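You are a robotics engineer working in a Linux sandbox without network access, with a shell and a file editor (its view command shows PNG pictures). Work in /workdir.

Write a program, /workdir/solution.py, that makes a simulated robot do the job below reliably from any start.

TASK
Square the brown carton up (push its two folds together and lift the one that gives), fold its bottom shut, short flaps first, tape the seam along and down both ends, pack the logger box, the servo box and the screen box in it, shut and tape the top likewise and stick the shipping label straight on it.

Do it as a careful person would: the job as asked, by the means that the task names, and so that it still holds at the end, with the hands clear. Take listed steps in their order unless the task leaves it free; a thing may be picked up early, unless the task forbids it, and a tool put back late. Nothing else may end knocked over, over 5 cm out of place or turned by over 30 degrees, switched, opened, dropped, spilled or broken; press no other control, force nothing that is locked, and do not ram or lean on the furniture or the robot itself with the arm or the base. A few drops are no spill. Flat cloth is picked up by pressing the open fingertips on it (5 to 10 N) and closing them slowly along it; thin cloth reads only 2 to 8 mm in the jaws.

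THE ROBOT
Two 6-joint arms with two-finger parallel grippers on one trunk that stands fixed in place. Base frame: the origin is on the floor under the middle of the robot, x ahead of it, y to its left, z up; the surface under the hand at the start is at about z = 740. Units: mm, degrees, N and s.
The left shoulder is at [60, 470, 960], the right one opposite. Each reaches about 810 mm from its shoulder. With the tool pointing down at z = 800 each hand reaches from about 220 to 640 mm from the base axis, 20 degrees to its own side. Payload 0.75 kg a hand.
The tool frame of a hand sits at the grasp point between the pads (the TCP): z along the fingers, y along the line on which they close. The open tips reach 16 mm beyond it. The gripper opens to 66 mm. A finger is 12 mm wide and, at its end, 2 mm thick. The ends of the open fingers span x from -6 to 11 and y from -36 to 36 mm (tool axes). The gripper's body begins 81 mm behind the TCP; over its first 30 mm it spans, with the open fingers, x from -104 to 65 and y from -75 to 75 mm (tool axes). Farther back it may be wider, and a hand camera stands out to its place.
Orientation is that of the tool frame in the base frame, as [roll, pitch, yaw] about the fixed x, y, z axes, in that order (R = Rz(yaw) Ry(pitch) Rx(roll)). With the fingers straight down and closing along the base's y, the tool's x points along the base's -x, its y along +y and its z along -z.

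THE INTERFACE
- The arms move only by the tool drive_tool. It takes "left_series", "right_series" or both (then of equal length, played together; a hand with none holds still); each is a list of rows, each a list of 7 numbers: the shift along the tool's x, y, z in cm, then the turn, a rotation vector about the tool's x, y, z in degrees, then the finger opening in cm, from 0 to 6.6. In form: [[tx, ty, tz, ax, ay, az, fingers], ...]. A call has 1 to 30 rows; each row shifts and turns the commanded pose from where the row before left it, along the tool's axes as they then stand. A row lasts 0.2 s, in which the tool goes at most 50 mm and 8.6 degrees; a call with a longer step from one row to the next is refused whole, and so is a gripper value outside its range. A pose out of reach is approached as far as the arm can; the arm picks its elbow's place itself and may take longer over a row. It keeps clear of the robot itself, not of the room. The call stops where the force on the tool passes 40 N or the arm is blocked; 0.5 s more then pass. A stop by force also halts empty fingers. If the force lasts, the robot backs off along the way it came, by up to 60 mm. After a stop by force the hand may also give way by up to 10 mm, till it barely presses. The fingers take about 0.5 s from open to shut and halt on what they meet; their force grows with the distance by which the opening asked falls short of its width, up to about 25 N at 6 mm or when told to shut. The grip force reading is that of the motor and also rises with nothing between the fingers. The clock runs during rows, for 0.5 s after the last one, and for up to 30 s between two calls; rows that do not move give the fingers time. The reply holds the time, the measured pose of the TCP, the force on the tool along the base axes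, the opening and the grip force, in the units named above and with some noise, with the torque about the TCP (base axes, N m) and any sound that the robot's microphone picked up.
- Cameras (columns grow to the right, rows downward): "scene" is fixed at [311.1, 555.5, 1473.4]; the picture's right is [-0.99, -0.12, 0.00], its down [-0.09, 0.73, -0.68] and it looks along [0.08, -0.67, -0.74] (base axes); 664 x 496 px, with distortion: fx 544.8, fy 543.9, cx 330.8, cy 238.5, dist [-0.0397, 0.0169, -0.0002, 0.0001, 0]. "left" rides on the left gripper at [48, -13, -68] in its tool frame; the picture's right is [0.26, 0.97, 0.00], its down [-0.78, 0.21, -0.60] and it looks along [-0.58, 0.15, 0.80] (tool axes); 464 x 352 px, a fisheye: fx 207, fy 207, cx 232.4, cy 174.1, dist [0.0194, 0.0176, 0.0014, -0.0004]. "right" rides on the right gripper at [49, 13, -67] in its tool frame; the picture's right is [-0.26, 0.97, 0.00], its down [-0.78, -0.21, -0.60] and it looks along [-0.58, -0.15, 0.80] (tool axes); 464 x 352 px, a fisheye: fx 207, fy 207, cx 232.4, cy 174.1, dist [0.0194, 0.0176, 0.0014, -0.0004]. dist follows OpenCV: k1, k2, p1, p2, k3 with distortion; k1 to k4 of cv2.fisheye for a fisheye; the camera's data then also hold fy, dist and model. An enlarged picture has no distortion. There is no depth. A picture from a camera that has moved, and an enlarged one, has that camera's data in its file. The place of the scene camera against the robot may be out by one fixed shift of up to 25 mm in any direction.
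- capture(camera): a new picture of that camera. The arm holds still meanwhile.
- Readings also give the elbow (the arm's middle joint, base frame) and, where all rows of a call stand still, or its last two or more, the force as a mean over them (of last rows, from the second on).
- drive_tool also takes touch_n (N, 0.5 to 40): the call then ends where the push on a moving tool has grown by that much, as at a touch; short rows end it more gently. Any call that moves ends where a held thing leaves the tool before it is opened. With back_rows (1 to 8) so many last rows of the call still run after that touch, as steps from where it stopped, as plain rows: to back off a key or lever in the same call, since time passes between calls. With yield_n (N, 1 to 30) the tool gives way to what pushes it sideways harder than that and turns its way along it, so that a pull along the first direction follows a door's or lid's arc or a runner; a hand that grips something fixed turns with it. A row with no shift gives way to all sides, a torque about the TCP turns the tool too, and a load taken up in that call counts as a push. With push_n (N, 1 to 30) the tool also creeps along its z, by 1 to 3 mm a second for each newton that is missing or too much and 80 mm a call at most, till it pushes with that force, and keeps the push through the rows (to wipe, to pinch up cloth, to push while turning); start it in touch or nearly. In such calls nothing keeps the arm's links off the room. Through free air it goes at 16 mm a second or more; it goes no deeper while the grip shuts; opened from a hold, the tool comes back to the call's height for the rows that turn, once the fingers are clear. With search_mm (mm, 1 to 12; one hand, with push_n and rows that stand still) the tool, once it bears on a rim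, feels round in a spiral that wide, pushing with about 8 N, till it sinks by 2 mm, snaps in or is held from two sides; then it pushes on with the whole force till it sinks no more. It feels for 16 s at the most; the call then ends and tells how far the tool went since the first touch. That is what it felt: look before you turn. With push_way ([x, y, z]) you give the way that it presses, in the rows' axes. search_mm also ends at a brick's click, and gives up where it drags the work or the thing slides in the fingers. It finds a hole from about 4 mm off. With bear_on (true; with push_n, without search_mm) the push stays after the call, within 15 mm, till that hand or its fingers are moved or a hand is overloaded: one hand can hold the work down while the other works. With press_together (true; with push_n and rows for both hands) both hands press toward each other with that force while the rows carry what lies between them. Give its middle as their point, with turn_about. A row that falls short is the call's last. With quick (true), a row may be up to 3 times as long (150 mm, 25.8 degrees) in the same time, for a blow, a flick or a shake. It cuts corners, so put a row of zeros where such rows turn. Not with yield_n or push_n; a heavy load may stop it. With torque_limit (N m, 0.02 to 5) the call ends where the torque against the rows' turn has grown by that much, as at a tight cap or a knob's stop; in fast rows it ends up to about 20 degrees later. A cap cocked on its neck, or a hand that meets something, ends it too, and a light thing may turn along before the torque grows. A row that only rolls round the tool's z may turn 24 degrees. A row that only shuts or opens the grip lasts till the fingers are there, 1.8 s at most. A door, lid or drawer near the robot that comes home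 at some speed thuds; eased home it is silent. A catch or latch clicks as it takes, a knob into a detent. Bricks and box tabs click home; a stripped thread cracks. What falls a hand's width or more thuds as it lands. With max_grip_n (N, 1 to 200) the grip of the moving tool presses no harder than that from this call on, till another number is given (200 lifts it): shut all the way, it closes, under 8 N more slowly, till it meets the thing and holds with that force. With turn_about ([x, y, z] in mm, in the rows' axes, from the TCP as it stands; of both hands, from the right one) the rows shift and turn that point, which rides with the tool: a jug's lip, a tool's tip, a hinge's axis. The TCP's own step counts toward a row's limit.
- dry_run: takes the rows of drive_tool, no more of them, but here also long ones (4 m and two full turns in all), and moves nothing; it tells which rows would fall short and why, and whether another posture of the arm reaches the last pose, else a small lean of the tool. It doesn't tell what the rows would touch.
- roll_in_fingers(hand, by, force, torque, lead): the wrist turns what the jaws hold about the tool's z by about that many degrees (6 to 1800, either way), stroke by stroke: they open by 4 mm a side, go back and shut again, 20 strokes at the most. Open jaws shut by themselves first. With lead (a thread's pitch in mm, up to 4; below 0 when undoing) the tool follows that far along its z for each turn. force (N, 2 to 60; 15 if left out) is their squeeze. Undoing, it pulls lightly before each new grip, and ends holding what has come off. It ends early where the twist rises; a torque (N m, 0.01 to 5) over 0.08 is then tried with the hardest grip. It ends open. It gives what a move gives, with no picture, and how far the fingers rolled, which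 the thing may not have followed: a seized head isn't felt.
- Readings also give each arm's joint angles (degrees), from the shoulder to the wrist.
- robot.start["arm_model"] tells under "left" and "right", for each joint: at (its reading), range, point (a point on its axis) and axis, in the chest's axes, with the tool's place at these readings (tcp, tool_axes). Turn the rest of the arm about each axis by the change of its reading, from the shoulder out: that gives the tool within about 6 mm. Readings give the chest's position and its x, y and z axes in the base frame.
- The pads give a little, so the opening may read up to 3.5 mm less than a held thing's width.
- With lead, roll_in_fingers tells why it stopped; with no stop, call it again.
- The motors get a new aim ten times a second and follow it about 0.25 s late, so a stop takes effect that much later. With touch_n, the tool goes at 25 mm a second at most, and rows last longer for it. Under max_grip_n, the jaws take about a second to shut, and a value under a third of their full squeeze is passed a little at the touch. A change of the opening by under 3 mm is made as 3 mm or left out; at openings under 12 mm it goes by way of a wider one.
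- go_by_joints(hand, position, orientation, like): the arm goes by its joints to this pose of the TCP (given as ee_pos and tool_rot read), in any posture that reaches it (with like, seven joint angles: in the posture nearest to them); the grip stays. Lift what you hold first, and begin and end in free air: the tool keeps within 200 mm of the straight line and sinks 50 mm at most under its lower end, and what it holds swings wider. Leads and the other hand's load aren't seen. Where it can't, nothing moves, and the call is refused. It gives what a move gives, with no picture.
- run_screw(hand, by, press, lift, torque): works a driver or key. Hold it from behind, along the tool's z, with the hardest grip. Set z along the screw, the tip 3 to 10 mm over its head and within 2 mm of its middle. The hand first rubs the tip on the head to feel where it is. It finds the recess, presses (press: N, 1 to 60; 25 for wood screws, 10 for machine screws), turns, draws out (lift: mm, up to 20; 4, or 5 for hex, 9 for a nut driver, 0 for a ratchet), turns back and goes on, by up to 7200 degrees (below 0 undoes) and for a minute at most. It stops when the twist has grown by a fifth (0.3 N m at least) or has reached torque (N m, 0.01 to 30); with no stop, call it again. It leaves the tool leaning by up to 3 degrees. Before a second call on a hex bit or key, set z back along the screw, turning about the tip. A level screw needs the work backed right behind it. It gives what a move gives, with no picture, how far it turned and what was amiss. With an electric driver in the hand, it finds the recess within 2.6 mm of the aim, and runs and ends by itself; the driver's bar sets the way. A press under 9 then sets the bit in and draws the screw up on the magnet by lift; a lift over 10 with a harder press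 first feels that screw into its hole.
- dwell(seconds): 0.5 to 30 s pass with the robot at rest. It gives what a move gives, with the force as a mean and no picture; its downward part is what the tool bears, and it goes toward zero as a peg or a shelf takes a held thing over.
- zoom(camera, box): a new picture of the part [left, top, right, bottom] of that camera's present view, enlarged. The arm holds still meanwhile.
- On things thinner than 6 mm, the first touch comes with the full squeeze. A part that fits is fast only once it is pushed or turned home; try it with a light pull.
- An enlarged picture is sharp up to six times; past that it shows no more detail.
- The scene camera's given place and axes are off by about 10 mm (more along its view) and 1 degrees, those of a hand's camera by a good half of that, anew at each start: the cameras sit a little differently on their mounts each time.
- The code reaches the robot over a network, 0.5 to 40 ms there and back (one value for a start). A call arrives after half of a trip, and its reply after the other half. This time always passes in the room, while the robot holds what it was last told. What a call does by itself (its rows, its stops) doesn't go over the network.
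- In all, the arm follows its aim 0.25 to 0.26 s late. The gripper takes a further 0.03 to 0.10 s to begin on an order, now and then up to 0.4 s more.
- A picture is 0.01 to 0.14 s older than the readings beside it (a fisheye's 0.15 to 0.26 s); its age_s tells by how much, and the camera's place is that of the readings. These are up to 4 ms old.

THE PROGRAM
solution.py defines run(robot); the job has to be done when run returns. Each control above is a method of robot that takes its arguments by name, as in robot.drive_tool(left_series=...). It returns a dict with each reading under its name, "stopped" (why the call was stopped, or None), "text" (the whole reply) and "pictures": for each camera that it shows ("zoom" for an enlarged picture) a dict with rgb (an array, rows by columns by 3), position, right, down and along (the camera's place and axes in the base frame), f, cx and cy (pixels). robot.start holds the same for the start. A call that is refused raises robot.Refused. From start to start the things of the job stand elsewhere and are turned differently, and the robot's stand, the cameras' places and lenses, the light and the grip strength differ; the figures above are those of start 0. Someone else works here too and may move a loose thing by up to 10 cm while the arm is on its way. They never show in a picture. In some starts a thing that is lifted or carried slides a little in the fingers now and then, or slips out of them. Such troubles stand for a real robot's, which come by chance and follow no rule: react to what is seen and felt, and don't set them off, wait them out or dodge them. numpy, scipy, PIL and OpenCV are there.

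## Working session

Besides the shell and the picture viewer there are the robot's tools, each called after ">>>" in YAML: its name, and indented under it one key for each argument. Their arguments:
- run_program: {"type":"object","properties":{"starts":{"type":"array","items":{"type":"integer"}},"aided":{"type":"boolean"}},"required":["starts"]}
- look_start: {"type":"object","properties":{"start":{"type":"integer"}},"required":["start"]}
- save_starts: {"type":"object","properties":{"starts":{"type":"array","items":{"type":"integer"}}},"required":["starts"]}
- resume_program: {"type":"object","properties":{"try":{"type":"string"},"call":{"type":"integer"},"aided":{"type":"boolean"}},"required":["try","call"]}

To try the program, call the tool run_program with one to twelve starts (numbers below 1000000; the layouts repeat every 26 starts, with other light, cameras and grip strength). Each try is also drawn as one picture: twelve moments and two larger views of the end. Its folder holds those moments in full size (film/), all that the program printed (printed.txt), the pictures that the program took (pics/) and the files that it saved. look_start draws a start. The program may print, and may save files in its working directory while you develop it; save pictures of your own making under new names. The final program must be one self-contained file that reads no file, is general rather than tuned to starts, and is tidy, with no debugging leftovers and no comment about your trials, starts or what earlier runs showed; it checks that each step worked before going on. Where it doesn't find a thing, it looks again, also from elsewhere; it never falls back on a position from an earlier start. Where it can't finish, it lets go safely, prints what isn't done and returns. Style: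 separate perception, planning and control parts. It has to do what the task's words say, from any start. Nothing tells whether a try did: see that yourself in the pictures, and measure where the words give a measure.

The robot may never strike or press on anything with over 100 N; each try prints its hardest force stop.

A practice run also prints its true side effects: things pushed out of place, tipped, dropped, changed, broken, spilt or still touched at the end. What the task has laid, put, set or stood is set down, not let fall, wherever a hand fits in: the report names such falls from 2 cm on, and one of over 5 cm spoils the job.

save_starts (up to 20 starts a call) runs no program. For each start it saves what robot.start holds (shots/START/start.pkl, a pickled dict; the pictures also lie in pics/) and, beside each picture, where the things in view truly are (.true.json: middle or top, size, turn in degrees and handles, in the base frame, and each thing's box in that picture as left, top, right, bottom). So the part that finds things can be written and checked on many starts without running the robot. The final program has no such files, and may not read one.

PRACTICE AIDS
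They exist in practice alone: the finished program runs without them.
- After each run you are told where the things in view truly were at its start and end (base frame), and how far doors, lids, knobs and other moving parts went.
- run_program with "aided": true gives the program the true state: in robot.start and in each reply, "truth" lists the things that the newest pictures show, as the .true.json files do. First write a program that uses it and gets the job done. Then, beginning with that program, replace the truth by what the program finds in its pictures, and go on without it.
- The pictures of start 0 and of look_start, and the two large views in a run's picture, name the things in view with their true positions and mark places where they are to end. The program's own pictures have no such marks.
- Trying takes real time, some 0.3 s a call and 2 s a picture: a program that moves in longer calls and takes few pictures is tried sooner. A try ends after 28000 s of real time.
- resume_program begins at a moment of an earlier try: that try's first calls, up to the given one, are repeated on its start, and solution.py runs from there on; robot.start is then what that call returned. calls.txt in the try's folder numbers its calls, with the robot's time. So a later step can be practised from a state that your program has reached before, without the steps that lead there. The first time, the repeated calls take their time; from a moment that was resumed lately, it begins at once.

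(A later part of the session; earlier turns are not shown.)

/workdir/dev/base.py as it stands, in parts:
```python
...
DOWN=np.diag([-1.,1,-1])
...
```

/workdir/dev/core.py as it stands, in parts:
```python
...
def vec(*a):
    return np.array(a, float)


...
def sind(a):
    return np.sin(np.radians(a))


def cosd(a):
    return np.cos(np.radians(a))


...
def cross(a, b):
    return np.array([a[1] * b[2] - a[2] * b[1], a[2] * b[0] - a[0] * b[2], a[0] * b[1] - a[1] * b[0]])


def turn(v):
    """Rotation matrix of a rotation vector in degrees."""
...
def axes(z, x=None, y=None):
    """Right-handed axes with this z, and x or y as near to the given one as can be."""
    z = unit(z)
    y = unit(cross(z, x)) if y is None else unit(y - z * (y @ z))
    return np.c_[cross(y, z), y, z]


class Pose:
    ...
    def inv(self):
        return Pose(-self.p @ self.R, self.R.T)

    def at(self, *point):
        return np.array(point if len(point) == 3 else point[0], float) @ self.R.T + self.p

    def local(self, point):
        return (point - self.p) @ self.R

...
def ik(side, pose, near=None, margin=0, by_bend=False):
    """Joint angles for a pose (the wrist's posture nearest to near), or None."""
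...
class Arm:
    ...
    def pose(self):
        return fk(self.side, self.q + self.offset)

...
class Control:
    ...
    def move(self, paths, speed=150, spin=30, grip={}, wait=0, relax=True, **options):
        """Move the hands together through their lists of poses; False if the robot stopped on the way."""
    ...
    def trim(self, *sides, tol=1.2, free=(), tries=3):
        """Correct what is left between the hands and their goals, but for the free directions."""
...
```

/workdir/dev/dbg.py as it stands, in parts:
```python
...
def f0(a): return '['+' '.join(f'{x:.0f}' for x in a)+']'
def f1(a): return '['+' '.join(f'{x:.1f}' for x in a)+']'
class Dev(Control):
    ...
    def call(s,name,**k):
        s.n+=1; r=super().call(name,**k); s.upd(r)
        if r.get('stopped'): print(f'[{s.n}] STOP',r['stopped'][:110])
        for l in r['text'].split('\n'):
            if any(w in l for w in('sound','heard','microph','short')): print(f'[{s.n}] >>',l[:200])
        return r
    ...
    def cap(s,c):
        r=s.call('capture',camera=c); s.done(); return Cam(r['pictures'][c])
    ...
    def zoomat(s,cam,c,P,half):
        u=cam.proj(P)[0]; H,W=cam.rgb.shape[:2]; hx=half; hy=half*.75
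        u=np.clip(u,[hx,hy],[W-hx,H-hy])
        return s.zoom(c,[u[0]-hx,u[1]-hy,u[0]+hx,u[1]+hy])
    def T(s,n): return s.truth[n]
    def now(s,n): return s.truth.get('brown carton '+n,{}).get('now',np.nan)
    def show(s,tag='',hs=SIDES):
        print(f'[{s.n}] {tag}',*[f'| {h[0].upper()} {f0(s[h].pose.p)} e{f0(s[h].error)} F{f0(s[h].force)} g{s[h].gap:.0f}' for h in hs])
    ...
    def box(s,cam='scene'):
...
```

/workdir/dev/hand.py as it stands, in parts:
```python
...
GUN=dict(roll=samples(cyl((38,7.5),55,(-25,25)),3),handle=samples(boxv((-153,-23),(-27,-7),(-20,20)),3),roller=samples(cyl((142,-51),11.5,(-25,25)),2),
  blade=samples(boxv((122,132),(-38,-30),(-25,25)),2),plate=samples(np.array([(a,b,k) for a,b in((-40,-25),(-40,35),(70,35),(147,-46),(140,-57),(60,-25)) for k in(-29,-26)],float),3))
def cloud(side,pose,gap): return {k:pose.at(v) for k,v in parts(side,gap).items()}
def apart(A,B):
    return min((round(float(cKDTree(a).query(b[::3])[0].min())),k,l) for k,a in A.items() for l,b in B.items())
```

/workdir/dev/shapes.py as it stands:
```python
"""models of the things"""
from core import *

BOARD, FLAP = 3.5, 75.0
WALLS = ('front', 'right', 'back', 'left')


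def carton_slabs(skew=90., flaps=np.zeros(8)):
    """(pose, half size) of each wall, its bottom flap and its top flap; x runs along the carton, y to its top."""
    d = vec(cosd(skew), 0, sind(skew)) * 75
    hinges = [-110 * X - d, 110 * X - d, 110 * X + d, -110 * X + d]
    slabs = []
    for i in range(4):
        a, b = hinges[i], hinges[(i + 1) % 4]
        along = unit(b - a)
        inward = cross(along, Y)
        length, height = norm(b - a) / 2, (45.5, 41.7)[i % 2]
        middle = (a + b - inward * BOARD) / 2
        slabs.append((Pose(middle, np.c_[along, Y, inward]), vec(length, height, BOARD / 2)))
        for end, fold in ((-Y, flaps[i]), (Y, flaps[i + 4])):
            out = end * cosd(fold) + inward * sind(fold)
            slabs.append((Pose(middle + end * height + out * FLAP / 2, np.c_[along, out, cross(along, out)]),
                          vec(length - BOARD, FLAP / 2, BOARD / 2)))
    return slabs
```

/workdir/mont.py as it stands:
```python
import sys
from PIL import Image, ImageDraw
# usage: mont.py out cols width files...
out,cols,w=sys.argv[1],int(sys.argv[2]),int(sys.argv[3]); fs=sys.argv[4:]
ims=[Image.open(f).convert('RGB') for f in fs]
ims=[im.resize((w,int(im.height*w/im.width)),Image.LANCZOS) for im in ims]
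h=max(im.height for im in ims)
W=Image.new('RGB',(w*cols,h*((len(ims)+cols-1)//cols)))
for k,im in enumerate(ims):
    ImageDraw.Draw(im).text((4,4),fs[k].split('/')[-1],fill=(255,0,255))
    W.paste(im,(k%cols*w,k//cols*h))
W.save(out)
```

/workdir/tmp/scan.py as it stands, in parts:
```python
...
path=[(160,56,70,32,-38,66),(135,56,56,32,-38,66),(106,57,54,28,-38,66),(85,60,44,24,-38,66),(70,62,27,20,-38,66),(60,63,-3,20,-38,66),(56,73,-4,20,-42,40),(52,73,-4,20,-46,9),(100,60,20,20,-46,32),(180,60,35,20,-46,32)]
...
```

>>> resume_program:
  try: "051_start0"
  call: 165
  aided: true

```text
start 0: the program ran to its end; ended at 223 s after 25 calls; force stops 0; side effects: parcel is still touched; parcel back bottom is still touched; parcel gun is still touched; picture: runs/052_start0/film.png
truly, at the start (base frame, mm): brown carton middle [324.0, -44.0, 742.0], turned -94.0 degrees; logger box middle [542.0, 143.0, 760.0], turned -27.0 degrees; brown carton inside top [284.0, -41.0, 818.0], turned -94.0 degrees; servo box middle [605.0, -196.0, 757.0], turned 141.0 degrees; screen box middle [520.0, -31.0, 755.0], turned 75.0 degrees; shipping label middle [539.0, -321.0, 815.0], turned -87.0 degrees; brown carton back top flap middle [396.0, -200.0, 751.0], turned to 0.0 degrees (shut 90.0, open 0.0); brown carton back wall middle [312.0, -194.0, 751.0], turned to 178.0 degrees (shut 90.0, open 0.0); brown carton back bottom flap middle [229.0, -187.0, 751.0], turned to 0.0 degrees (shut 90.0, open 0.0); brown carton front top flap middle [407.0, -51.0, 742.0], turned to 0.0 degrees (shut 90.0, open 0.0); label feeder middle [565.0, -320.0, 777.0], turned -87.0 degrees; brown carton left top flap middle [406.0, -15.0, 748.0], turned to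 0.0 degrees (shut 90.0, open 0.0); brown carton left wall middle [327.0, -9.0, 748.0], turned to 2.0 degrees (shut 90.0, open 0.0); brown carton front bottom flap middle [240.0, -38.0, 742.0], turned to 0.0 degrees (shut 90.0, open 0.0); brown carton left bottom flap middle [247.0, -3.0, 748.0], turned to 0.0 degrees (shut 90.0, open 0.0); red tape gun middle [458.0, -501.0, 769.0], turned 3.0 degrees
truly, at the end (base frame, mm): brown carton middle [198.0, 71.0, 860.0], turned -102.0 degrees; logger box middle [542.0, 143.0, 760.0], turned -27.0 degrees; brown carton inside top [272.0, 55.0, 902.0], turned -102.0 degrees; servo box middle [605.0, -196.0, 757.0], turned 141.0 degrees; screen box middle [520.0, -31.0, 755.0], turned 75.0 degrees; shipping label middle [539.0, -321.0, 815.0], turned -87.0 degrees; brown carton right bottom flap middle [256.0, -14.0, 904.0], turned to 89.7 degrees (shut 90.0, open 0.0); brown carton right wall middle [250.0, -52.0, 862.0], turned to 91.8 degrees (shut 90.0, open 0.0); red tape gun middle [331.0, -167.0, 1046.0], turned 84.0 degrees; brown carton back bottom flap middle [311.0, 52.0, 909.0], turned to 89.7 degrees (shut 90.0, open 0.0); brown carton front bottom flap middle [234.0, 64.0, 907.0], turned to 89.5 degrees (shut 90.0, open 0.0); brown carton back wall middle [349.0, 44.0, 864.0], turned to 88.2 degrees (shut 90.0, open 0.0); brown carton right top flap middle [252.0, -53.0, 782.0], turned to -0.5 degrees (shut 90.0, open 0.0); brown carton left bottom flap middle [290.0, 129.0, 904.0], turned to 89.7 degrees (shut 90.0, open 0.0); brown carton back top flap middle [351.0, 43.0, 780.0], turned to 0.9 degrees (shut 90.0, open 0.0); brown carton front top flap middle [206.0, 70.0, 777.0], turned to 9.3 degrees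 (shut 90.0, open 0.0)
truly, parts that move: brown carton back top flap turns from 90 (shut) to 0 (open) degrees: 0 at the start, -1.3 to 3.8 on the way, 0.9 at the end; brown carton back wall turns from 90 (shut) to 0 (open) degrees: 178 at the start, 87.6 to 178 on the way, 88.2 at the end; brown carton back bottom flap turns from 90 (shut) to 0 (open) degrees: 0 at the start, 0 to 90.3 on the way, 89.7 at the end; brown carton front top flap turns from 90 (shut) to 0 (open) degrees: 0 at the start, 0 to 16.7 on the way, 9.3 at the end; brown carton left top flap turns from 90 (shut) to 0 (open) degrees: 0 at the start, 0 to 3.1 on the way, 1.3 at the end; brown carton left wall turns from 90 (shut) to 0 (open) degrees: 2 at the start, 2 to 92.4 on the way, 91.8 at the end; brown carton front bottom flap turns from 90 (shut) to 0 (open) degrees: 0 at the start, 0 to 90.3 on the way, 89.5 at the end; brown carton left bottom flap turns from 90 (shut) to 0 (open) degrees: 0 at the start, 0 to 90 on the way, 89.7 at the end
resumed; match 0.05 call 173
     box [319 -5 861] u[0.02, -1.0, -0.0] v[0.0, 0.0, -1.0] th90 bot(f,r,b,l) 89 90 90 90 top 6 -1 3 - res 1.1
     gun  c[320 32 1062] y92.0 t91 in hand: c[-42 17 23] h[32 -1 -34]
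[180]  | L [344 -92 947] e[-4 -3 -1 1 -0 -1] F[-3 -0 16] g63 | R [314 -13 1084] e[1 -0 -4 -1 0 -0] F[10 8 -3] g22
[181] >> heard: rip
[181] down | L [344 -92 946] e[-3 -3 -1 1 -0 -1] F[-2 -0 14] g64 | R [313 -15 1077] e[-1 -1 1 -0 -0 -0] F[21 18 5] g22
long 90.3/90.3 sw 3.8 89.9 [396 -4 861]
     gun  c[319 31 1056] y92.0 t90 in hand: c[-42 18 23] h[32 -1 -35]
[184] >> heard: rip
[184] roll | L [344 -92 946] e[-3 -3 -1 1 -0 -1] F[-3 -1 15] g63 | R [312 -45 1076] e[-1 -1 -0 0 -0 0] F[20 16 4] g22
long 90.3/90.3 sw 3.8 89.9 [396 -4 861]
     gun  c[319 1 1055] y92.0 t90 in hand: c[-42 18 22] h[32 -1 -35]
long 90.0/90.0 sw 0.9 89.9 [352 -20 876]
[189] side | L [249 -47 965] e[-12 -21 48 -10 -2 -2] F[-1 -10 37] g0 | R [309 -43 1078] e[-5 -0 2 1 -1 1] F[10 9 1] g23
long 90.3/90.3 sw 0.9 92.3 [341 5 899]
[190] roll | L [249 -48 965] e[-12 -22 47 -10 -2 -2] F[0 -10 36] g0 | R [308 -85 1080] e[-6 3 4 3 -1 2] F[14 15 3] g24
long 90.3/90.3 sw 0.9 92.4 [341 4 899]
     gun  c[314 -36 1067] y91.0 t86 in hand: c[-41 23 20] h[32 -6 -34]
[193] roll | L [249 -48 964] e[-12 -22 47 -10 -2 -2] F[0 -12 36] g0 | R [309 -143 1082] e[-7 5 6 3 -1 2] F[13 12 4] g25
long 90.3/90.3 sw 0.9 92.4 [341 4 899]
     gun  c[314 -93 1073] y91.0 t85 in hand: c[-40 26 19] h[31 -9 -33]
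[196] >> heard: snap
[196] roll | L [263 -28 918] e[2 -2 1 -0 0 -0] F[2 -9 10] g0 | R [316 -211 1074] e[-0 -3 -2 -3 1 -1] F[10 5 -3] g23
long 89.5/89.7 sw 0.9 91.8 [349 44 864]
     gun  c[331 -167 1046] y84.0 t89 in hand: c[-49 15 17] h[31 2 -33]
['logger box', 'servo box', 'screen box', 'shipping label', 'label feeder', 'red tape gun', 'yellow cloth']
```

```bash
cd /workdir && python mont.py tmp/m.png 3 520 runs/052_start0/pics/*zoom.png $(ls runs/052_start0/pics/*scene.png | tail -1)
```

```text
(no output)
```

View /workdir/tmp/m.png

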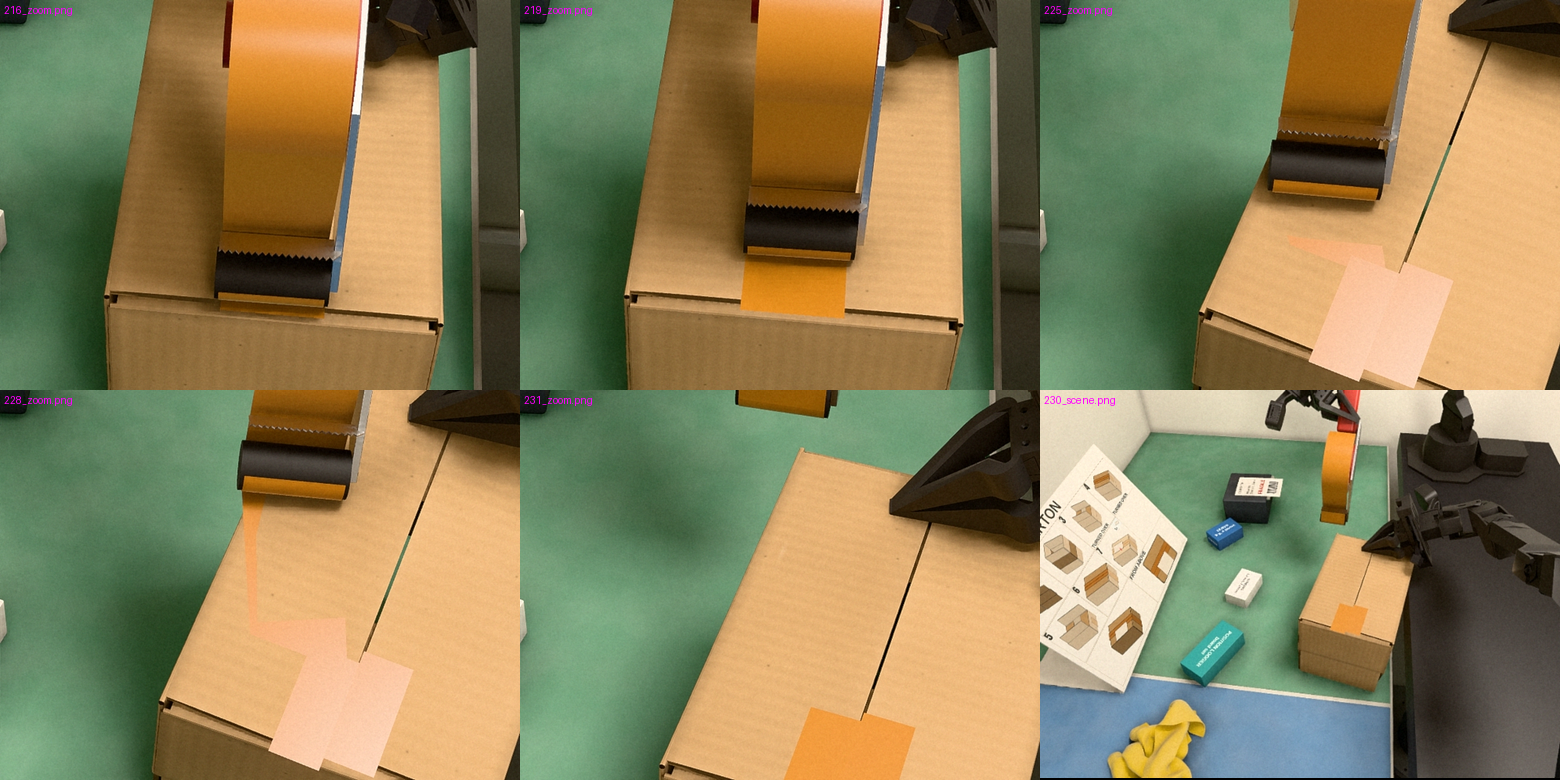

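```bash
cd /workdir
cat > solution.py <<'E'
import sys; sys.path.insert(0,'/workdir/dev')
from dbg import *
I=Pose((-42,18,23),np.c_[(-cosd(37.5),0,sind(37.5)),Y,(-sind(37.5),0,-cosd(37.5))])
def run(robot):
    c=Dev(robot,0); L,R=c['left'],c['right']
    B=c.box(); c.mem['T']=T=Pose(B.at(0,-45.5,0),axes(Z,x=B.R[:,2]))
    nw=lambda:f"long {c.now('front bottom flap')}/{c.now('back bottom flap')} sw {c.now('back top flap')} {c.now('left wall')} {f0(c.T('brown carton back wall')['centre'])}"
    def hold(x,a,z,e=26,gap=66):
        Rm=axes(X*cosd(e)-Z*sind(e),x=Y); return T@Pose(vec(x,a,z+2)-Rm@vec(0,-(gap/2+2),16),Rm)
    def gun(a,z,ph):
        gx=Y*cosd(ph)-Z*sind(ph); gy=Y*sind(ph)+Z*cosd(ph); G=Pose((0,0,0),np.c_[gx,gy,cross(gx,gy)])
        return T@(G+(vec(0,a,z)-G.at(142,-51,0)))@I.inv()
    P=[R.goal+Z*120,R.goal+vec(20,60,180),gun(20,140,10)+X*90,gun(105,70,30)+X*40,gun(140,25,42),gun(160,-20,44),gun(160,-38,46)]
    c.move(dict(right=P),speed=120); c.trim('right'); c.cap('scene'); c.gun(); c.show()
    def pic():
        sc=c.cap('scene'); c.zoomat(sc,'scene',T.at(0,100,0),70); c.gun()
    def sh(t): print(c.n,t,f1(T.local((R.pose@I).at(142,-51,0))),f0(R.force),f0(R.moment*100),nw())
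    for a in (150,142,134,126,120):
        c.move(dict(right=gun(a,-38,47)),speed=30,relax=False); sh(a)
    pic()
    for z in (-25,-12,0):
        c.move(dict(right=gun(120,z,47)),speed=30,relax=False); sh(z); pic()
    c.move(dict(right=[gun(119,6,45),gun(113,9,45),gun(100,9,45)]),speed=30,relax=False); sh('top'); pic()
E
```

```text
(no output)
```

>>> resume_program:
  try: "051_start0"
  call: 165
  aided: true

```text
start 0: the program crashed; ended at 198 s after 1 calls; force stops 0; side effects: parcel back bottom is still touched; parcel gun is still touched; parcel front bottom is still touched; picture: runs/053_start0/film.png
truly, at the start (base frame, mm): brown carton middle [324.0, -44.0, 742.0], turned -94.0 degrees; logger box middle [542.0, 143.0, 760.0], turned -27.0 degrees; brown carton inside top [284.0, -41.0, 818.0], turned -94.0 degrees; servo box middle [605.0, -196.0, 757.0], turned 141.0 degrees; screen box middle [520.0, -31.0, 755.0], turned 75.0 degrees; shipping label middle [539.0, -321.0, 815.0], turned -87.0 degrees; brown carton back top flap middle [396.0, -200.0, 751.0], turned to 0.0 degrees (shut 90.0, open 0.0); brown carton back wall middle [312.0, -194.0, 751.0], turned to 178.0 degrees (shut 90.0, open 0.0); brown carton back bottom flap middle [229.0, -187.0, 751.0], turned to 0.0 degrees (shut 90.0, open 0.0); brown carton front top flap middle [407.0, -51.0, 742.0], turned to 0.0 degrees (shut 90.0, open 0.0); label feeder middle [565.0, -320.0, 777.0], turned -87.0 degrees; brown carton left top flap middle [406.0, -15.0, 748.0], turned to 0.0 degrees (shut 90.0, open 0.0); brown carton left wall middle [327.0, -9.0, 748.0], turned to 2.0 degrees (shut 90.0, open 0.0); brown carton front bottom flap middle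 [240.0, -38.0, 742.0], turned to 0.0 degrees (shut 90.0, open 0.0); brown carton left bottom flap middle [247.0, -3.0, 748.0], turned to 0.0 degrees (shut 90.0, open 0.0); red tape gun middle [458.0, -501.0, 769.0], turned 3.0 degrees
truly, at the end (base frame, mm): brown carton middle [242.0, -6.0, 861.0], turned -89.0 degrees; logger box middle [542.0, 143.0, 760.0], turned -27.0 degrees; brown carton inside top [319.0, -5.0, 901.0], turned -89.0 degrees; servo box middle [605.0, -196.0, 757.0], turned 141.0 degrees; screen box middle [520.0, -31.0, 755.0], turned 75.0 degrees; shipping label middle [539.0, -321.0, 815.0], turned -87.0 degrees; brown carton right bottom flap middle [320.0, -79.0, 903.0], turned to 90.0 degrees (shut 90.0, open 0.0); red tape gun middle [460.0, -498.0, 889.0], turned 4.0 degrees; brown carton back bottom flap middle [357.0, -4.0, 907.0], turned to 90.3 degrees (shut 90.0, open 0.0); brown carton front bottom flap middle [280.0, -6.0, 907.0], turned to 89.4 degrees (shut 90.0, open 0.0); brown carton back wall middle [396.0, -4.0, 861.0], turned to 90.1 degrees (shut 90.0, open 0.0); brown carton left bottom flap middle [318.0, 69.0, 903.0], turned to 90.0 degrees (shut 90.0, open 0.0); brown carton right top flap middle [321.0, -118.0, 781.0], turned to -1.4 degrees (shut 90.0, open 0.0); brown carton back top flap middle [394.0, -4.0, 778.0], turned to 3.4 degrees (shut 90.0, open 0.0); brown carton front top flap middle [246.0, -6.0, 778.0], turned to 6.0 degrees (shut 90.0, open 0.0); brown carton left wall middle [317.0, 107.0, 861.0], turned to 89.9 degrees (shut 90.0, open 0.0)
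truly, parts that move: brown carton back top flap turns from 90 (shut) to 0 (open) degrees: 0 at the start, 0 to 3.4 on the way, 3.4 at the end; brown carton back wall turns from 90 (shut) to 0 (open) degrees: 178 at the start, 90.1 to 178 on the way, 90.1 at the end; brown carton back bottom flap turns from 90 (shut) to 0 (open) degrees: 0 at the start, 0 to 90.3 on the way, 90.3 at the end; brown carton front top flap turns from 90 (shut) to 0 (open) degrees: 0 at the start, 0 to 6.1 on the way, 6 at the end; brown carton left top flap turns from 90 (shut) to 0 (open) degrees: 0 at the start, 0 to 0 on the way, 0 at the end; brown carton left wall turns from 90 (shut) to 0 (open) degrees: 2 at the start, 2 to 89.9 on the way, 89.9 at the end; brown carton front bottom flap turns from 90 (shut) to 0 (open) degrees: 0 at the start, 0 to 89.4 on the way, 89.4 at the end; brown carton left bottom flap turns from 90 (shut) to 0 (open) degrees: 0 at the start, 0 to 90 on the way, 90 at the end
resumed; match 0.0 call 174
     box [319 -5 861] u[0.02, -1.0, -0.0] v[0.0, 0.0, -1.0] th90 bot(f,r,b,l) 89 90 90 90 top 6 -1 3 - res 1.1
Traceback (most recent call last):
  File "solution.py", line 14, in run
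    c.move(dict(right=P),speed=120); c.trim('right'); c.cap('scene'); c.gun(); c.show()
    ~~~~~~^^^^^^^^^^^^^^^^^^^^^^^^^
  File "/workdir/dev/core.py", line 288, in move
    plan[s].append((goal, *arm.command(goal, *plan[s][-1][1:3])))
                           ~~~~~~~~~~~^^^^^^^^^^^^^^^^^^^^^^^^^
  File "/workdir/dev/core.py", line 225, in command
    raise Failed(f'the {self.side} hand cannot reach {goal.p.round()}')
core.Failed: the right hand cannot reach [ 311.   16. 1083.]
```

```bash
cd /workdir && cat > tmp/scan5.py <<'E'
import sys; sys.path.insert(0,'tmp')
from scan import *
import hand as HM
np.set_printoptions(precision=0,suppress=True)
def hold(x,a,e,gap=66):
    Rm=axes(X*cosd(e)-Z*sind(e),x=Y); return Pose(vec(x,a,2)-Rm@vec(0,-(gap/2+2),16),Rm)
T=Pose((319,-5,906)); Lc=HM.cloud('left',T@hold(32,-85,26),66)
for k in ((105,70,30),(135,30,32),(150,5,36),(155,-15,40),(155,-30,42),(155,-38,44),(140,-38,44),(125,-38,44),(120,-25,44),(120,0,42),(100,9,42)):
    p=T@gun(*k); A=HM.cloud('right',p,22); G=p@I; A.update({k:G.at(v) for k,v in HM.GUN.items()}); print(k,ik('right',p,vec(40,43,43,64,111,29),None),HM.apart(A,Lc))
E
python tmp/scan5.py
```

```text
(105, 70, 30) [ 38.  35.  57.  71. 108.  16.] (29, 'fm', 'rail')
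(135, 30, 32) [ 41.  42.  51.  70. 105.  18.] (15, 'fm', 'rail')
(150, 5, 36) [ 43.  48.  41.  69. 105.  25.] (18, 'rail', 'fp')
(155, -15, 40) [ 44.  55.  30.  68. 107.  33.] (17, 'rail', 'fp')
(155, -30, 42) [ 45.  58.  25.  68. 108.  36.] (15, 'rail', 'fp')
(155, -38, 44) None (17, 'rail', 'fp')
(140, -38, 44) [ 44.  55.  32.  66. 108.  34.] (10, 'rail', 'fp')
(125, -38, 44) [ 43.  50.  40.  64. 107.  29.] (9, 'fm', 'fp')
(120, -25, 44) [ 43.  49.  40.  65. 108.  31.] (16, 'fm', 'fp')
(120, 0, 42) [ 42.  47.  41.  66. 108.  31.] (21, 'fm', 'rail')
(100, 9, 42) [ 41.  42.  47.  65. 109.  28.] (15, 'fm', 'rail')
```

```bash
cd /workdir && tail -1 runs/052_start0/calls.txt; cat > solution.py <<'E'
import sys; sys.path.insert(0,'/workdir/dev')
from dbg import *
I=Pose((-42,18,23),np.c_[(-cosd(37.5),0,sind(37.5)),Y,(-sind(37.5),0,-cosd(37.5))])
def run(robot):
    c=Dev(robot,0); L,R=c['left'],c['right']
    L.push=R.push=(0*Z,Z)
    c.move(dict(left=[L.goal+Z*60,L.goal+vec(0,250,120)],right=[R.goal+Z*30,Pose((380,-250,1050),turn(20*Z)@axes(-Z,y=Y))]))
    B=c.box(); c.gun(); T=Pose(B.at(0,-45.5,0),axes(Z,y=B.R[:,2]))
    bw=lambda:T.local(vec(*c.T('brown carton back wall')['centre']))
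    def gun(a,z,ph):
        gx=Y*cosd(ph)-Z*sind(ph); gy=Y*sind(ph)+Z*cosd(ph); G=Pose((0,0,0),np.c_[gx,gy,cross(gx,gy)])
        return T@(G+(vec(0,a,z)-G.at(142,-51,0)))@I.inv()
    c.move(dict(right=[gun(130,60,20)+Y*-60,gun(130,40,40)]),speed=120)
    for ph,z in ((45,-38),(60,-38)):
        w=bw()[1]
        c.move(dict(right=[gun(w+60,10,ph),gun(w+55,z,ph)])); c.trim('right'); c.cap('scene'); c.gun()
        for d in range(44,4,-5):
            c.move(dict(right=gun(w+d,z,ph)),speed=30,relax=False); p=T.local((R.pose@I).at(142,-51,0)); print(ph,f1(p),'gap',round(p[1]-bw()[1]-13.25,1),f0(bw()))
        sc=c.cap('scene'); c.zoomat(sc,'scene',T.at(0,70,0),70); c.gun()
        c.move(dict(right=gun(w+40,z,ph)))
E
```

```text
190 223.5 s zoom
```

>>> resume_program:
  try: "052_start0"
  call: 190
  aided: true

```text
start 0: the program crashed; ended at 228 s after 2 calls; force stops 0; side effects: parcel back bottom is still touched; parcel gun is still touched; picture: runs/054_start0/film.png
truly, at the start (base frame, mm): brown carton middle [324.0, -44.0, 742.0], turned -94.0 degrees; logger box middle [542.0, 143.0, 760.0], turned -27.0 degrees; brown carton inside top [284.0, -41.0, 818.0], turned -94.0 degrees; servo box middle [605.0, -196.0, 757.0], turned 141.0 degrees; screen box middle [520.0, -31.0, 755.0], turned 75.0 degrees; shipping label middle [539.0, -321.0, 815.0], turned -87.0 degrees; brown carton back top flap middle [396.0, -200.0, 751.0], turned to 0.0 degrees (shut 90.0, open 0.0); brown carton back wall middle [312.0, -194.0, 751.0], turned to 178.0 degrees (shut 90.0, open 0.0); brown carton back bottom flap middle [229.0, -187.0, 751.0], turned to 0.0 degrees (shut 90.0, open 0.0); brown carton front top flap middle [407.0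, -51.0, 742.0], turned to 0.0 degrees (shut 90.0, open 0.0); label feeder middle [565.0, -320.0, 777.0], turned -87.0 degrees; brown carton left top flap middle [406.0, -15.0, 748.0], turned to 0.0 degrees (shut 90.0, open 0.0); brown carton left wall middle [327.0, -9.0, 748.0], turned to 2.0 degrees (shut 90.0, open 0.0); brown carton front bottom flap middle [240.0, -38.0, 742.0], turned to 0.0 degrees (shut 90.0, open 0.0); brown carton left bottom flap middle [247.0, -3.0, 748.0], turned to 0.0 degrees (shut 90.0, open 0.0); red tape gun middle [458.0, -501.0, 769.0], turned 3.0 degrees
truly, at the end (base frame, mm): brown carton middle [210.0, 317.0, 949.0], turned -101.0 degrees; logger box middle [542.0, 143.0, 760.0], turned -27.0 degrees; brown carton inside top [273.0, 305.0, 1006.0], turned -101.0 degrees; servo box middle [605.0, -196.0, 757.0], turned 141.0 degrees; screen box middle [520.0, -31.0, 755.0], turned 75.0 degrees; shipping label middle [539.0, -321.0, 815.0], turned -87.0 degrees; brown carton right bottom flap middle [257.0, 236.0, 1009.0], turned to 89.6 degrees (shut 90.0, open 0.0); brown carton right wall middle [261.0, 196.0, 969.0], turned to 91.8 degrees (shut 90.0, open 0.0); red tape gun middle [420.0, -218.0, 1028.0], turned 18.0 degrees; brown carton back bottom flap middle [308.0, 304.0, 1030.0], turned to 76.0 degrees (shut 90.0, open 0.0); brown carton front bottom flap middle [235.0, 313.0, 1003.0], turned to 88.6 degrees (shut 90.0, open 0.0); brown carton back wall middle [357.0, 293.0, 986.0], turned to 88.2 degrees (shut 90.0, open 0.0); brown carton right top flap middle [280.0, 190.0, 892.0], turned to -0.5 degrees (shut 90.0, open 0.0); brown carton left bottom flap middle [289.0, 380.0, 1007.0], turned to 89.5 degrees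 (shut 90.0, open 0.0); brown carton back top flap middle [376.0, 288.0, 905.0], turned to 0.9 degrees (shut 90.0, open 0.0); brown carton left wall middle [305.0, 415.0, 965.0], turned to 91.8 degrees (shut 90.0, open 0.0)
truly, parts that move: brown carton back top flap turns from 90 (shut) to 0 (open) degrees: 0 at the start, 0 to 3.8 on the way, 0.9 at the end; brown carton back wall turns from 90 (shut) to 0 (open) degrees: 178 at the start, 87.6 to 178 on the way, 88.2 at the end; brown carton back bottom flap turns from 90 (shut) to 0 (open) degrees: 0 at the start, 0 to 90.3 on the way, 76 at the end; brown carton front top flap turns from 90 (shut) to 0 (open) degrees: 0 at the start, 0 to 16.7 on the way, 7.2 at the end; brown carton left top flap turns from 90 (shut) to 0 (open) degrees: 0 at the start, 0 to 0 on the way, 0 at the end; brown carton left wall turns from 90 (shut) to 0 (open) degrees: 2 at the start, 2 to 92.4 on the way, 91.8 at the end; brown carton front bottom flap turns from 90 (shut) to 0 (open) degrees: 0 at the start, 0 to 90.3 on the way, 88.6 at the end; brown carton left bottom flap turns from 90 (shut) to 0 (open) degrees: 0 at the start, 0 to 90 on the way, 89.5 at the end
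resumed; match 0.16 call 198
     box [283 305 967] u[-0.2, -0.98, 0.02] v[0.24, -0.06, -0.97] th92 bot(f,r,b,l) 89 90 76 90 top - -0 1 - res 1.1
     gun  c[420 -218 1028] y18.0 t35 in hand: c[-48 16 25] h[28 2 -31]
Traceback (most recent call last):
  File "solution.py", line 13, in run
    c.move(dict(right=[gun(130,60,20)+Y*-60,gun(130,40,40)]),speed=120)
    ~~~~~~^^^^^^^^^^^^^^^^^^^^^^^^^^^^^^^^^^^^^^^^^^^^^^^^^^^^^^^^^^^^^
  File "/workdir/dev/core.py", line 288, in move
    plan[s].append((goal, *arm.command(goal, *plan[s][-1][1:3])))
                           ~~~~~~~~~~~^^^^^^^^^^^^^^^^^^^^^^^^^
  File "/workdir/dev/core.py", line 225, in command
    raise Failed(f'the {self.side} hand cannot reach {goal.p.round()}')
core.Failed: the right hand cannot reach [ 244.  240. 1162.]
```

```bash
cd /workdir && sed -n '166,180p' runs/052_start0/calls.txt | tr '\n' ';'; cat > solution.py <<'E'
import sys; sys.path.insert(0,'/workdir/dev')
from dbg import *
I=Pose((-42,18,23),np.c_[(-cosd(37.5),0,sind(37.5)),Y,(-sind(37.5),0,-cosd(37.5))])
def run(robot):
    c=Dev(robot,0); L,R=c['left'],c['right']; T=c.mem['T']
    nw=lambda:f"long {c.now('front bottom flap')}/{c.now('back bottom flap')} sw {c.now('back top flap')} {c.now('left wall')} {f0(c.T('brown carton back wall')['centre'])}"
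    def hold(x,a,z,e=26,gap=66):
        Rm=axes(X*cosd(e)-Z*sind(e),x=Y); return T@Pose(vec(x,a,z+2)-Rm@vec(0,-(gap/2+2),16),Rm)
    def gun(a,z,ph):
        gx=Y*cosd(ph)-Z*sind(ph); gy=Y*sind(ph)+Z*cosd(ph); G=Pose((0,0,0),np.c_[gx,gy,cross(gx,gy)])
        return T@(G+(vec(0,a,z)-G.at(142,-51,0)))@I.inv()
    def pic(a=0):
        sc=c.cap('scene'); c.zoomat(sc,'scene',T.at(0,a,0),90); c.gun()
    def sh(t): print(c.n,t,f1(T.local((R.pose@I).at(142,-51,0))),f0(R.force),f0(R.moment*100),nw())
    L.push=(0*Z,Z); c.move(dict(left=hold(28,-85,25)),speed=60); c.show('lift'); print(nw())
    c.move(dict(left=hold(-60,-85,40)),speed=80); c.show('back'); print(nw())
    c.move(dict(left=[hold(-50,0,30,35,0)]),grip=dict(left=0)); L.push=(-10*Z,16*Z); c.move(dict(left=hold(-50,0,0,35,0)),speed=30,relax=False); c.show('side'); print(nw())
    for a in (30,-30,-100):
        c.move(dict(right=gun(a,13.5,45)),speed=40,relax=False); sh(a)
    pic()
    for b in (0,30,60,90):
        R.push=(8*(-Z*cosd(b)+Y*sind(b)),I.at(142,-51,0)); c.move(dict(right=gun(-113.5-11.5*sind(b),1+11.5*cosd(b),45)),speed=30,relax=False); sh(b)
    for z in (-15,-30,-45):
        c.move(dict(right=gun(-125,z,45)),speed=30,relax=False); sh(z)
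    pic(-100)
    for ph in (52,59,66,73):
        c.move(dict(right=gun(-125,-45,ph)),speed=30,relax=False); sh(ph)
    pic(-100)
E
```

```text
166 198.2 s capture;167 204.8 s drive_tool;168 206.5 s drive_tool;169 207.6 s drive_tool;170 208.7 s drive_tool;171 209.8 s drive_tool;172 209.8 s capture;173 210.7 s drive_tool;174 210.7 s capture;175 210.8 s zoom;176 212.3 s drive_tool;177 212.3 s capture;178 212.3 s zoom;179 214.6 s drive_tool;180 216.2 s drive_tool;
```

>>> resume_program:
  try: "052_start0"
  call: 178
  aided: true

```text
start 0: the program ran to its end; ended at 237 s after 24 calls; force stops 1, the hardest at 40 N; side effects: parcel back bottom is still touched; parcel right top is still touched; parcel gun is still touched; picture: runs/055_start0/film.png
truly, at the start (base frame, mm): brown carton middle [324.0, -44.0, 742.0], turned -94.0 degrees; logger box middle [542.0, 143.0, 760.0], turned -27.0 degrees; brown carton inside top [284.0, -41.0, 818.0], turned -94.0 degrees; servo box middle [605.0, -196.0, 757.0], turned 141.0 degrees; screen box middle [520.0, -31.0, 755.0], turned 75.0 degrees; shipping label middle [539.0, -321.0, 815.0], turned -87.0 degrees; brown carton back top flap middle [396.0, -200.0, 751.0], turned to 0.0 degrees (shut 90.0, open 0.0); brown carton back wall middle [312.0, -194.0, 751.0], turned to 178.0 degrees (shut 90.0, open 0.0); brown carton back bottom flap middle [229.0, -187.0, 751.0], turned to 0.0 degrees (shut 90.0, open 0.0); brown carton front top flap middle [407.0, -51.0, 742.0], turned to 0.0 degrees (shut 90.0, open 0.0); label feeder middle [565.0, -320.0, 777.0], turned -87.0 degrees; brown carton left top flap middle [406.0, -15.0, 748.0], turned to 0.0 degrees (shut 90.0, open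 0.0); brown carton left wall middle [327.0, -9.0, 748.0], turned to 2.0 degrees (shut 90.0, open 0.0); brown carton front bottom flap middle [240.0, -38.0, 742.0], turned to 0.0 degrees (shut 90.0, open 0.0); brown carton left bottom flap middle [247.0, -3.0, 748.0], turned to 0.0 degrees (shut 90.0, open 0.0); red tape gun middle [458.0, -501.0, 769.0], turned 3.0 degrees
truly, at the end (base frame, mm): brown carton middle [198.0, 47.0, 891.0], turned -109.0 degrees; logger box middle [542.0, 143.0, 760.0], turned -27.0 degrees; brown carton inside top [271.0, 44.0, 937.0], turned -109.0 degrees; servo box middle [605.0, -196.0, 757.0], turned 141.0 degrees; screen box middle [520.0, -31.0, 755.0], turned 75.0 degrees; shipping label middle [539.0, -321.0, 815.0], turned -87.0 degrees; brown carton right bottom flap middle [248.0, -16.0, 968.0], turned to 89.7 degrees (shut 90.0, open 0.0); brown carton right wall middle [239.0, -67.0, 946.0], turned to 92.4 degrees (shut 90.0, open 0.0); red tape gun middle [331.0, -112.0, 1011.0], turned 49.0 degrees; brown carton back bottom flap middle [310.0, 42.0, 946.0], turned to 88.6 degrees (shut 90.0, open 0.0); brown carton front bottom flap middle [234.0, 57.0, 938.0], turned to 89.6 degrees (shut 90.0, open 0.0); brown carton back wall middle [346.0, 12.0, 909.0], turned to 87.6 degrees (shut 90.0, open 0.0); brown carton left bottom flap middle [295.0, 111.0, 909.0], turned to 89.7 degrees (shut 90.0, open 0.0); brown carton left wall middle [305.0, 126.0, 855.0], turned to 92.4 degrees (shut 90.0, open 0.0); brown carton left top flap middle [306.0, 91.0, 783.0], turned to 1.4 degrees (shut 90.0, open 0.0); label feeder middle [565.0, -320.0, 777.0], turned -87.0 degrees
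truly, parts that move: brown carton back top flap turns from 90 (shut) to 0 (open) degrees: 0 at the start, 0 to 3.8 on the way, 1.4 at the end; brown carton back wall turns from 90 (shut) to 0 (open) degrees: 178 at the start, 87.5 to 178 on the way, 87.6 at the end; brown carton back bottom flap turns from 90 (shut) to 0 (open) degrees: 0 at the start, 0 to 90.3 on the way, 88.6 at the end; brown carton front top flap turns from 90 (shut) to 0 (open) degrees: 0 at the start, 0 to 13.9 on the way, 10.6 at the end; brown carton left top flap turns from 90 (shut) to 0 (open) degrees: 0 at the start, 0 to 1.4 on the way, 1.4 at the end; brown carton left wall turns from 90 (shut) to 0 (open) degrees: 2 at the start, 2 to 92.5 on the way, 92.4 at the end; brown carton front bottom flap turns from 90 (shut) to 0 (open) degrees: 0 at the start, 0 to 90.3 on the way, 89.6 at the end; brown carton left bottom flap turns from 90 (shut) to 0 (open) degrees: 0 at the start, 0 to 90 on the way, 89.7 at the end
resumed; match 0.06 call 186
[187] lift | L [351 -87 966] e[2 2 -6 1 1 0] F[-3 14 -7] g66 | R [313 -46 1077] e[-1 -2 2 1 -1 0] F[16 12 3] g22
long 90.0/89.9 sw 1.5 89.9 [400 -2 872]
[188] back | L [268 -88 984] e[7 3 -3 1 0 0] F[2 5 -5] g66 | R [310 -45 1080] e[-3 -2 4 2 -1 1] F[12 10 4] g22
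long 90.0/90.0 sw 1.5 89.9 [345 -28 890]
[190] STOP stopped in row 3 (left hand): the force on the tool passed its limit at 40 N (the readings are from after the 
[190] side | L [258 -25 990] e[0 0 0 0 0 0] F[1 2 -0] g0 | R [310 -44 1079] e[-3 -1 4 2 -1 1] F[5 3 1] g23
long 90.0/90.2 sw 1.4 92.5 [348 10 909]
191 30 [-8.5 50.5 22.8] [15 16 2] [90 15 -13] long 90.0/90.2 sw 1.4 92.4 [347 10 909]
192 -30 [-8.1 -7.1 24.8] [13 13 3] [111 2 -19] long 90.0/90.1 sw 1.4 92.4 [347 9 909]
[193] >> heard: snap
193 -100 [-13.3 -65.3 25.4] [12 16 2] [134 5 -19] long 89.9/88.4 sw 1.4 92.4 [345 8 909]
     gun  c[313 -149 1079] y83.0 t74 in hand: c[-37 35 12] h[35 -14 -25]
196 0 [-15.3 -75.2 27.4] [10 16 2] [149 10 -7] long 89.7/88.2 sw 1.4 92.4 [346 9 909]
197 30 [-6.6 -101.8 12.7] [11 4 -11] [-85 4 -22] long 89.6/88.6 sw 1.4 92.4 [347 11 908]
198 60 [-3.7 -106.0 7.6] [12 4 -2] [-37 24 17] long 89.6/88.6 sw 1.4 92.4 [347 11 908]
199 90 [-4.1 -100.2 8.6] [2 0 1] [-49 17 17] long 89.6/88.6 sw 1.4 92.4 [347 11 908]
200 -15 [-4.7 -96.5 -6.7] [3 1 1] [-17 33 10] long 89.6/88.6 sw 1.4 92.4 [347 11 909]
201 -30 [-4.3 -95.8 -22.5] [1 -0 -0] [-18 33 9] long 89.6/88.6 sw 1.4 92.4 [347 11 909]
202 -45 [-4.3 -95.2 -36.2] [2 0 1] [-17 32 7] long 89.6/88.6 sw 1.4 92.4 [347 11 909]
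     gun  c[331 -178 991] y76.0 t83 in hand: c[-54 10 15] h[32 5 -26]
205 52 [-6.9 -93.0 -36.5] [-14 -5 -6] [-15 -8 -21] long 89.6/88.6 sw 1.4 92.4 [347 12 909]
206 59 [-3.5 -93.0 -38.0] [-12 -8 -6] [-15 -15 -30] long 89.6/88.6 sw 1.4 92.4 [346 12 909]
207 66 [-1.6 -93.9 -39.8] [-12 -9 -8] [1 -5 -32] long 89.6/88.6 sw 1.4 92.4 [346 12 909]
208 73 [-2.9 -92.6 -41.3] [-13 -12 -8] [7 -5 -30] long 89.6/88.6 sw 1.4 92.4 [346 12 909]
     gun  c[331 -112 1011] y49.0 t75 in hand: c[-55 11 11] h[34 3 -23]
```

```bash
cd /workdir && ls runs/055_start0/film && python mont.py tmp/m.png 3 520 $(ls runs/055_start0/film/* | head -6)
```

```text
00_198s.png
01_209s.png
02_209s.png
03_221s.png
04_221s.png
05_225s.png
06_225s.png
07_232s.png
08_232s.png
09_237s.png
10_237s.png
11_237s.png
```

View /workdir/tmp/m.png

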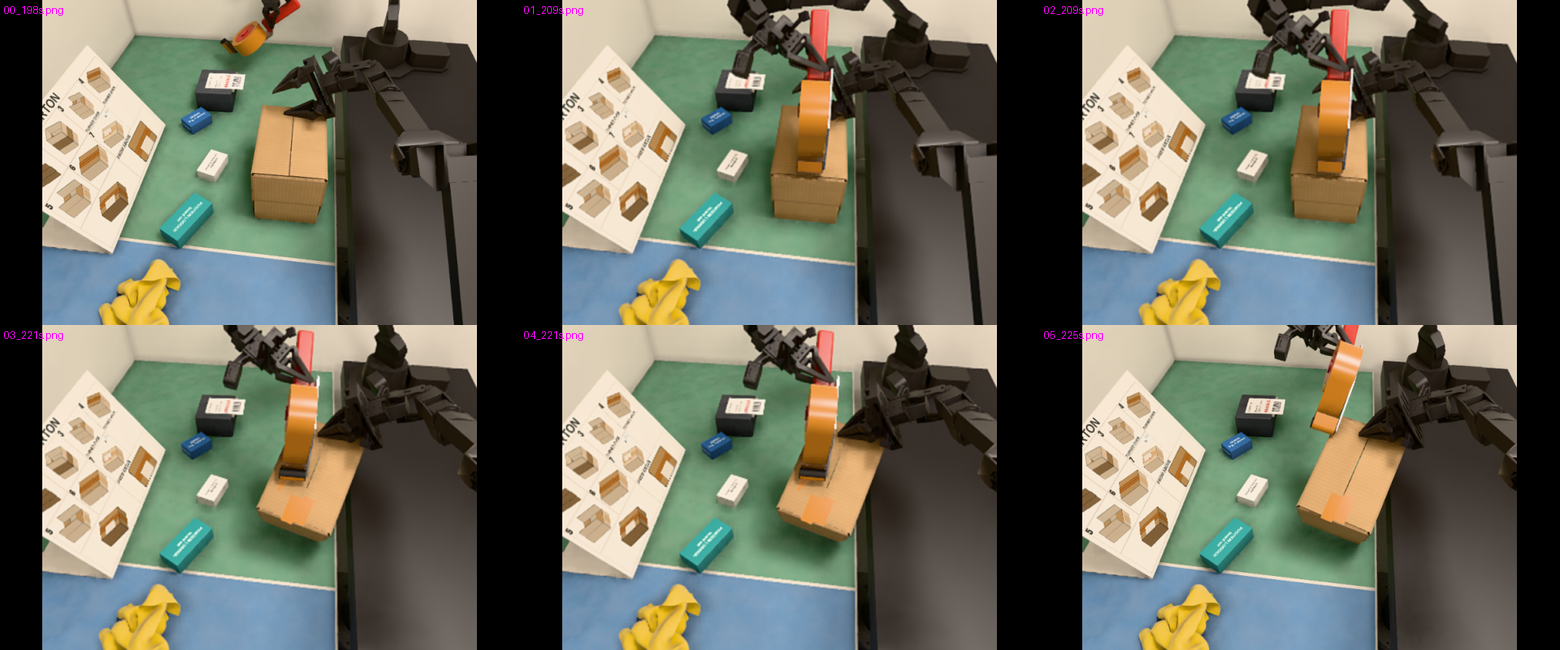

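```bash
cd /workdir && cat > solution.py <<'E'
import sys; sys.path.insert(0,'/workdir/dev')
from dbg import *
def run(robot):
    c=Dev(robot,0); L,R=c['left'],c['right']
    B=c.box(); T=Pose(B.at(0,-45.5,0),axes(Z,x=B.R[:,2]))
    nw=lambda:f"long {c.now('front bottom flap')}/{c.now('back bottom flap')} sw {c.now('back top flap')} {c.now('left wall')} {f0(c.T('brown carton back wall')['centre'])} tip {f1(T.local(L.pose.at(0,-L.gap/2-2,16)))} F{f0(L.force)}"
    sc=c.cap('scene')
    def pic(): c.zoomat(sc,'scene',T.at(-10,-85,15),45)
    pic(); print(nw()); c.call('dwell',seconds=15); pic(); print(nw())
    L.push=(0*Z,Z); g=L.goal
    for z in (0,8,16,30):
        c.move(dict(left=g+Z*z),speed=40); print(z,nw()); pic()
E
```

```text
(no output)
```

>>> resume_program:
  try: "051_start0"
  call: 165
  aided: true

```text
start 0: the program ran to its end; ended at 218 s after 13 calls; force stops 0; side effects: parcel gun is still touched; parcel back bottom is still touched; parcel front bottom is still touched; picture: runs/056_start0/film.png
truly, at the start (base frame, mm): brown carton middle [324.0, -44.0, 742.0], turned -94.0 degrees; logger box middle [542.0, 143.0, 760.0], turned -27.0 degrees; brown carton inside top [284.0, -41.0, 818.0], turned -94.0 degrees; servo box middle [605.0, -196.0, 757.0], turned 141.0 degrees; screen box middle [520.0, -31.0, 755.0], turned 75.0 degrees; shipping label middle [539.0, -321.0, 815.0], turned -87.0 degrees; brown carton back top flap middle [396.0, -200.0, 751.0], turned to 0.0 degrees (shut 90.0, open 0.0); brown carton back wall middle [312.0, -194.0, 751.0], turned to 178.0 degrees (shut 90.0, open 0.0); brown carton back bottom flap middle [229.0, -187.0, 751.0], turned to 0.0 degrees (shut 90.0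, open 0.0); brown carton front top flap middle [407.0, -51.0, 742.0], turned to 0.0 degrees (shut 90.0, open 0.0); label feeder middle [565.0, -320.0, 777.0], turned -87.0 degrees; brown carton left top flap middle [406.0, -15.0, 748.0], turned to 0.0 degrees (shut 90.0, open 0.0); brown carton left wall middle [327.0, -9.0, 748.0], turned to 2.0 degrees (shut 90.0, open 0.0); brown carton front bottom flap middle [240.0, -38.0, 742.0], turned to 0.0 degrees (shut 90.0, open 0.0); brown carton left bottom flap middle [247.0, -3.0, 748.0], turned to 0.0 degrees (shut 90.0, open 0.0); red tape gun middle [458.0, -501.0, 769.0], turned 3.0 degrees
truly, at the end (base frame, mm): brown carton middle [240.0, -6.0, 861.0], turned -89.0 degrees; logger box middle [542.0, 143.0, 760.0], turned -27.0 degrees; brown carton inside top [317.0, -5.0, 901.0], turned -89.0 degrees; servo box middle [605.0, -196.0, 757.0], turned 141.0 degrees; screen box middle [520.0, -31.0, 755.0], turned 75.0 degrees; shipping label middle [539.0, -321.0, 815.0], turned -87.0 degrees; red tape gun middle [460.0, -499.0, 889.0], turned 4.0 degrees; brown carton right bottom flap middle [318.0, -79.0, 904.0], turned to 87.8 degrees (shut 90.0, open 0.0); brown carton back bottom flap middle [360.0, -4.0, 925.0], turned to 61.2 degrees (shut 90.0, open 0.0); brown carton front bottom flap middle [274.0, -6.0, 926.0], turned to 60.6 degrees (shut 90.0, open 0.0); brown carton right wall middle [319.0, -117.0, 861.0], turned to 89.9 degrees (shut 90.0, open 0.0); brown carton back wall middle [394.0, -4.0, 861.0], turned to 90.1 degrees (shut 90.0, open 0.0); brown carton left bottom flap middle [316.0, 69.0, 904.0], turned to 87.8 degrees (shut 90.0, open 0.0); brown carton right top flap middle [319.0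, -118.0, 781.0], turned to -1.4 degrees (shut 90.0, open 0.0); brown carton back top flap middle [393.0, -4.0, 778.0], turned to 2.0 degrees (shut 90.0, open 0.0); brown carton left wall middle [315.0, 107.0, 861.0], turned to 89.9 degrees (shut 90.0, open 0.0)
truly, parts that move: brown carton back top flap turns from 90 (shut) to 0 (open) degrees: 0 at the start, 0 to 3.9 on the way, 2 at the end; brown carton back wall turns from 90 (shut) to 0 (open) degrees: 178 at the start, 90.1 to 178 on the way, 90.1 at the end; brown carton back bottom flap turns from 90 (shut) to 0 (open) degrees: 0 at the start, 0 to 90.3 on the way, 61.2 at the end; brown carton front top flap turns from 90 (shut) to 0 (open) degrees: 0 at the start, 0 to 6.1 on the way, 5.7 at the end; brown carton left top flap turns from 90 (shut) to 0 (open) degrees: 0 at the start, 0 to 0 on the way, 0 at the end; brown carton left wall turns from 90 (shut) to 0 (open) degrees: 2 at the start, 2 to 89.9 on the way, 89.9 at the end; brown carton front bottom flap turns from 90 (shut) to 0 (open) degrees: 0 at the start, 0 to 89.6 on the way, 60.6 at the end; brown carton left bottom flap turns from 90 (shut) to 0 (open) degrees: 0 at the start, 0 to 90 on the way, 87.8 at the end
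resumed; match 0.0 call 175
     box [319 -5 861] u[0.02, -1.0, -0.0] v[0.0, 0.0, -1.0] th90 bot(f,r,b,l) 89 90 90 90 top 6 -1 3 - res 1.1
long 89.4/90.3 sw 3.4 89.9 [396 -4 861] tip [23.1 -86.8 2.7] F[-1 -8 16]
long 89.6/90.3 sw 3.7 89.9 [396 -4 861] tip [23.8 -87.0 2.7] F[-2 1 15]
0 long 86.9/87.0 sw 3.9 89.9 [396 -4 862] tip [24.2 -87.5 6.2] F[1 -8 0]
8 long 75.2/75.3 sw 3.0 89.9 [395 -4 861] tip [25.5 -86.9 21.5] F[-4 17 1]
16 long 69.9/70.2 sw 2.4 89.9 [394 -4 861] tip [25.8 -86.3 27.9] F[-3 17 -0]
30 long 60.6/61.2 sw 2.0 89.9 [394 -4 861] tip [27.1 -85.0 38.6] F[1 -7 2]
```

```bash
cd /workdir && python mont.py tmp/m.png 3 520 runs/056_start0/pics/*zoom.png
```

```text
(no output)
```

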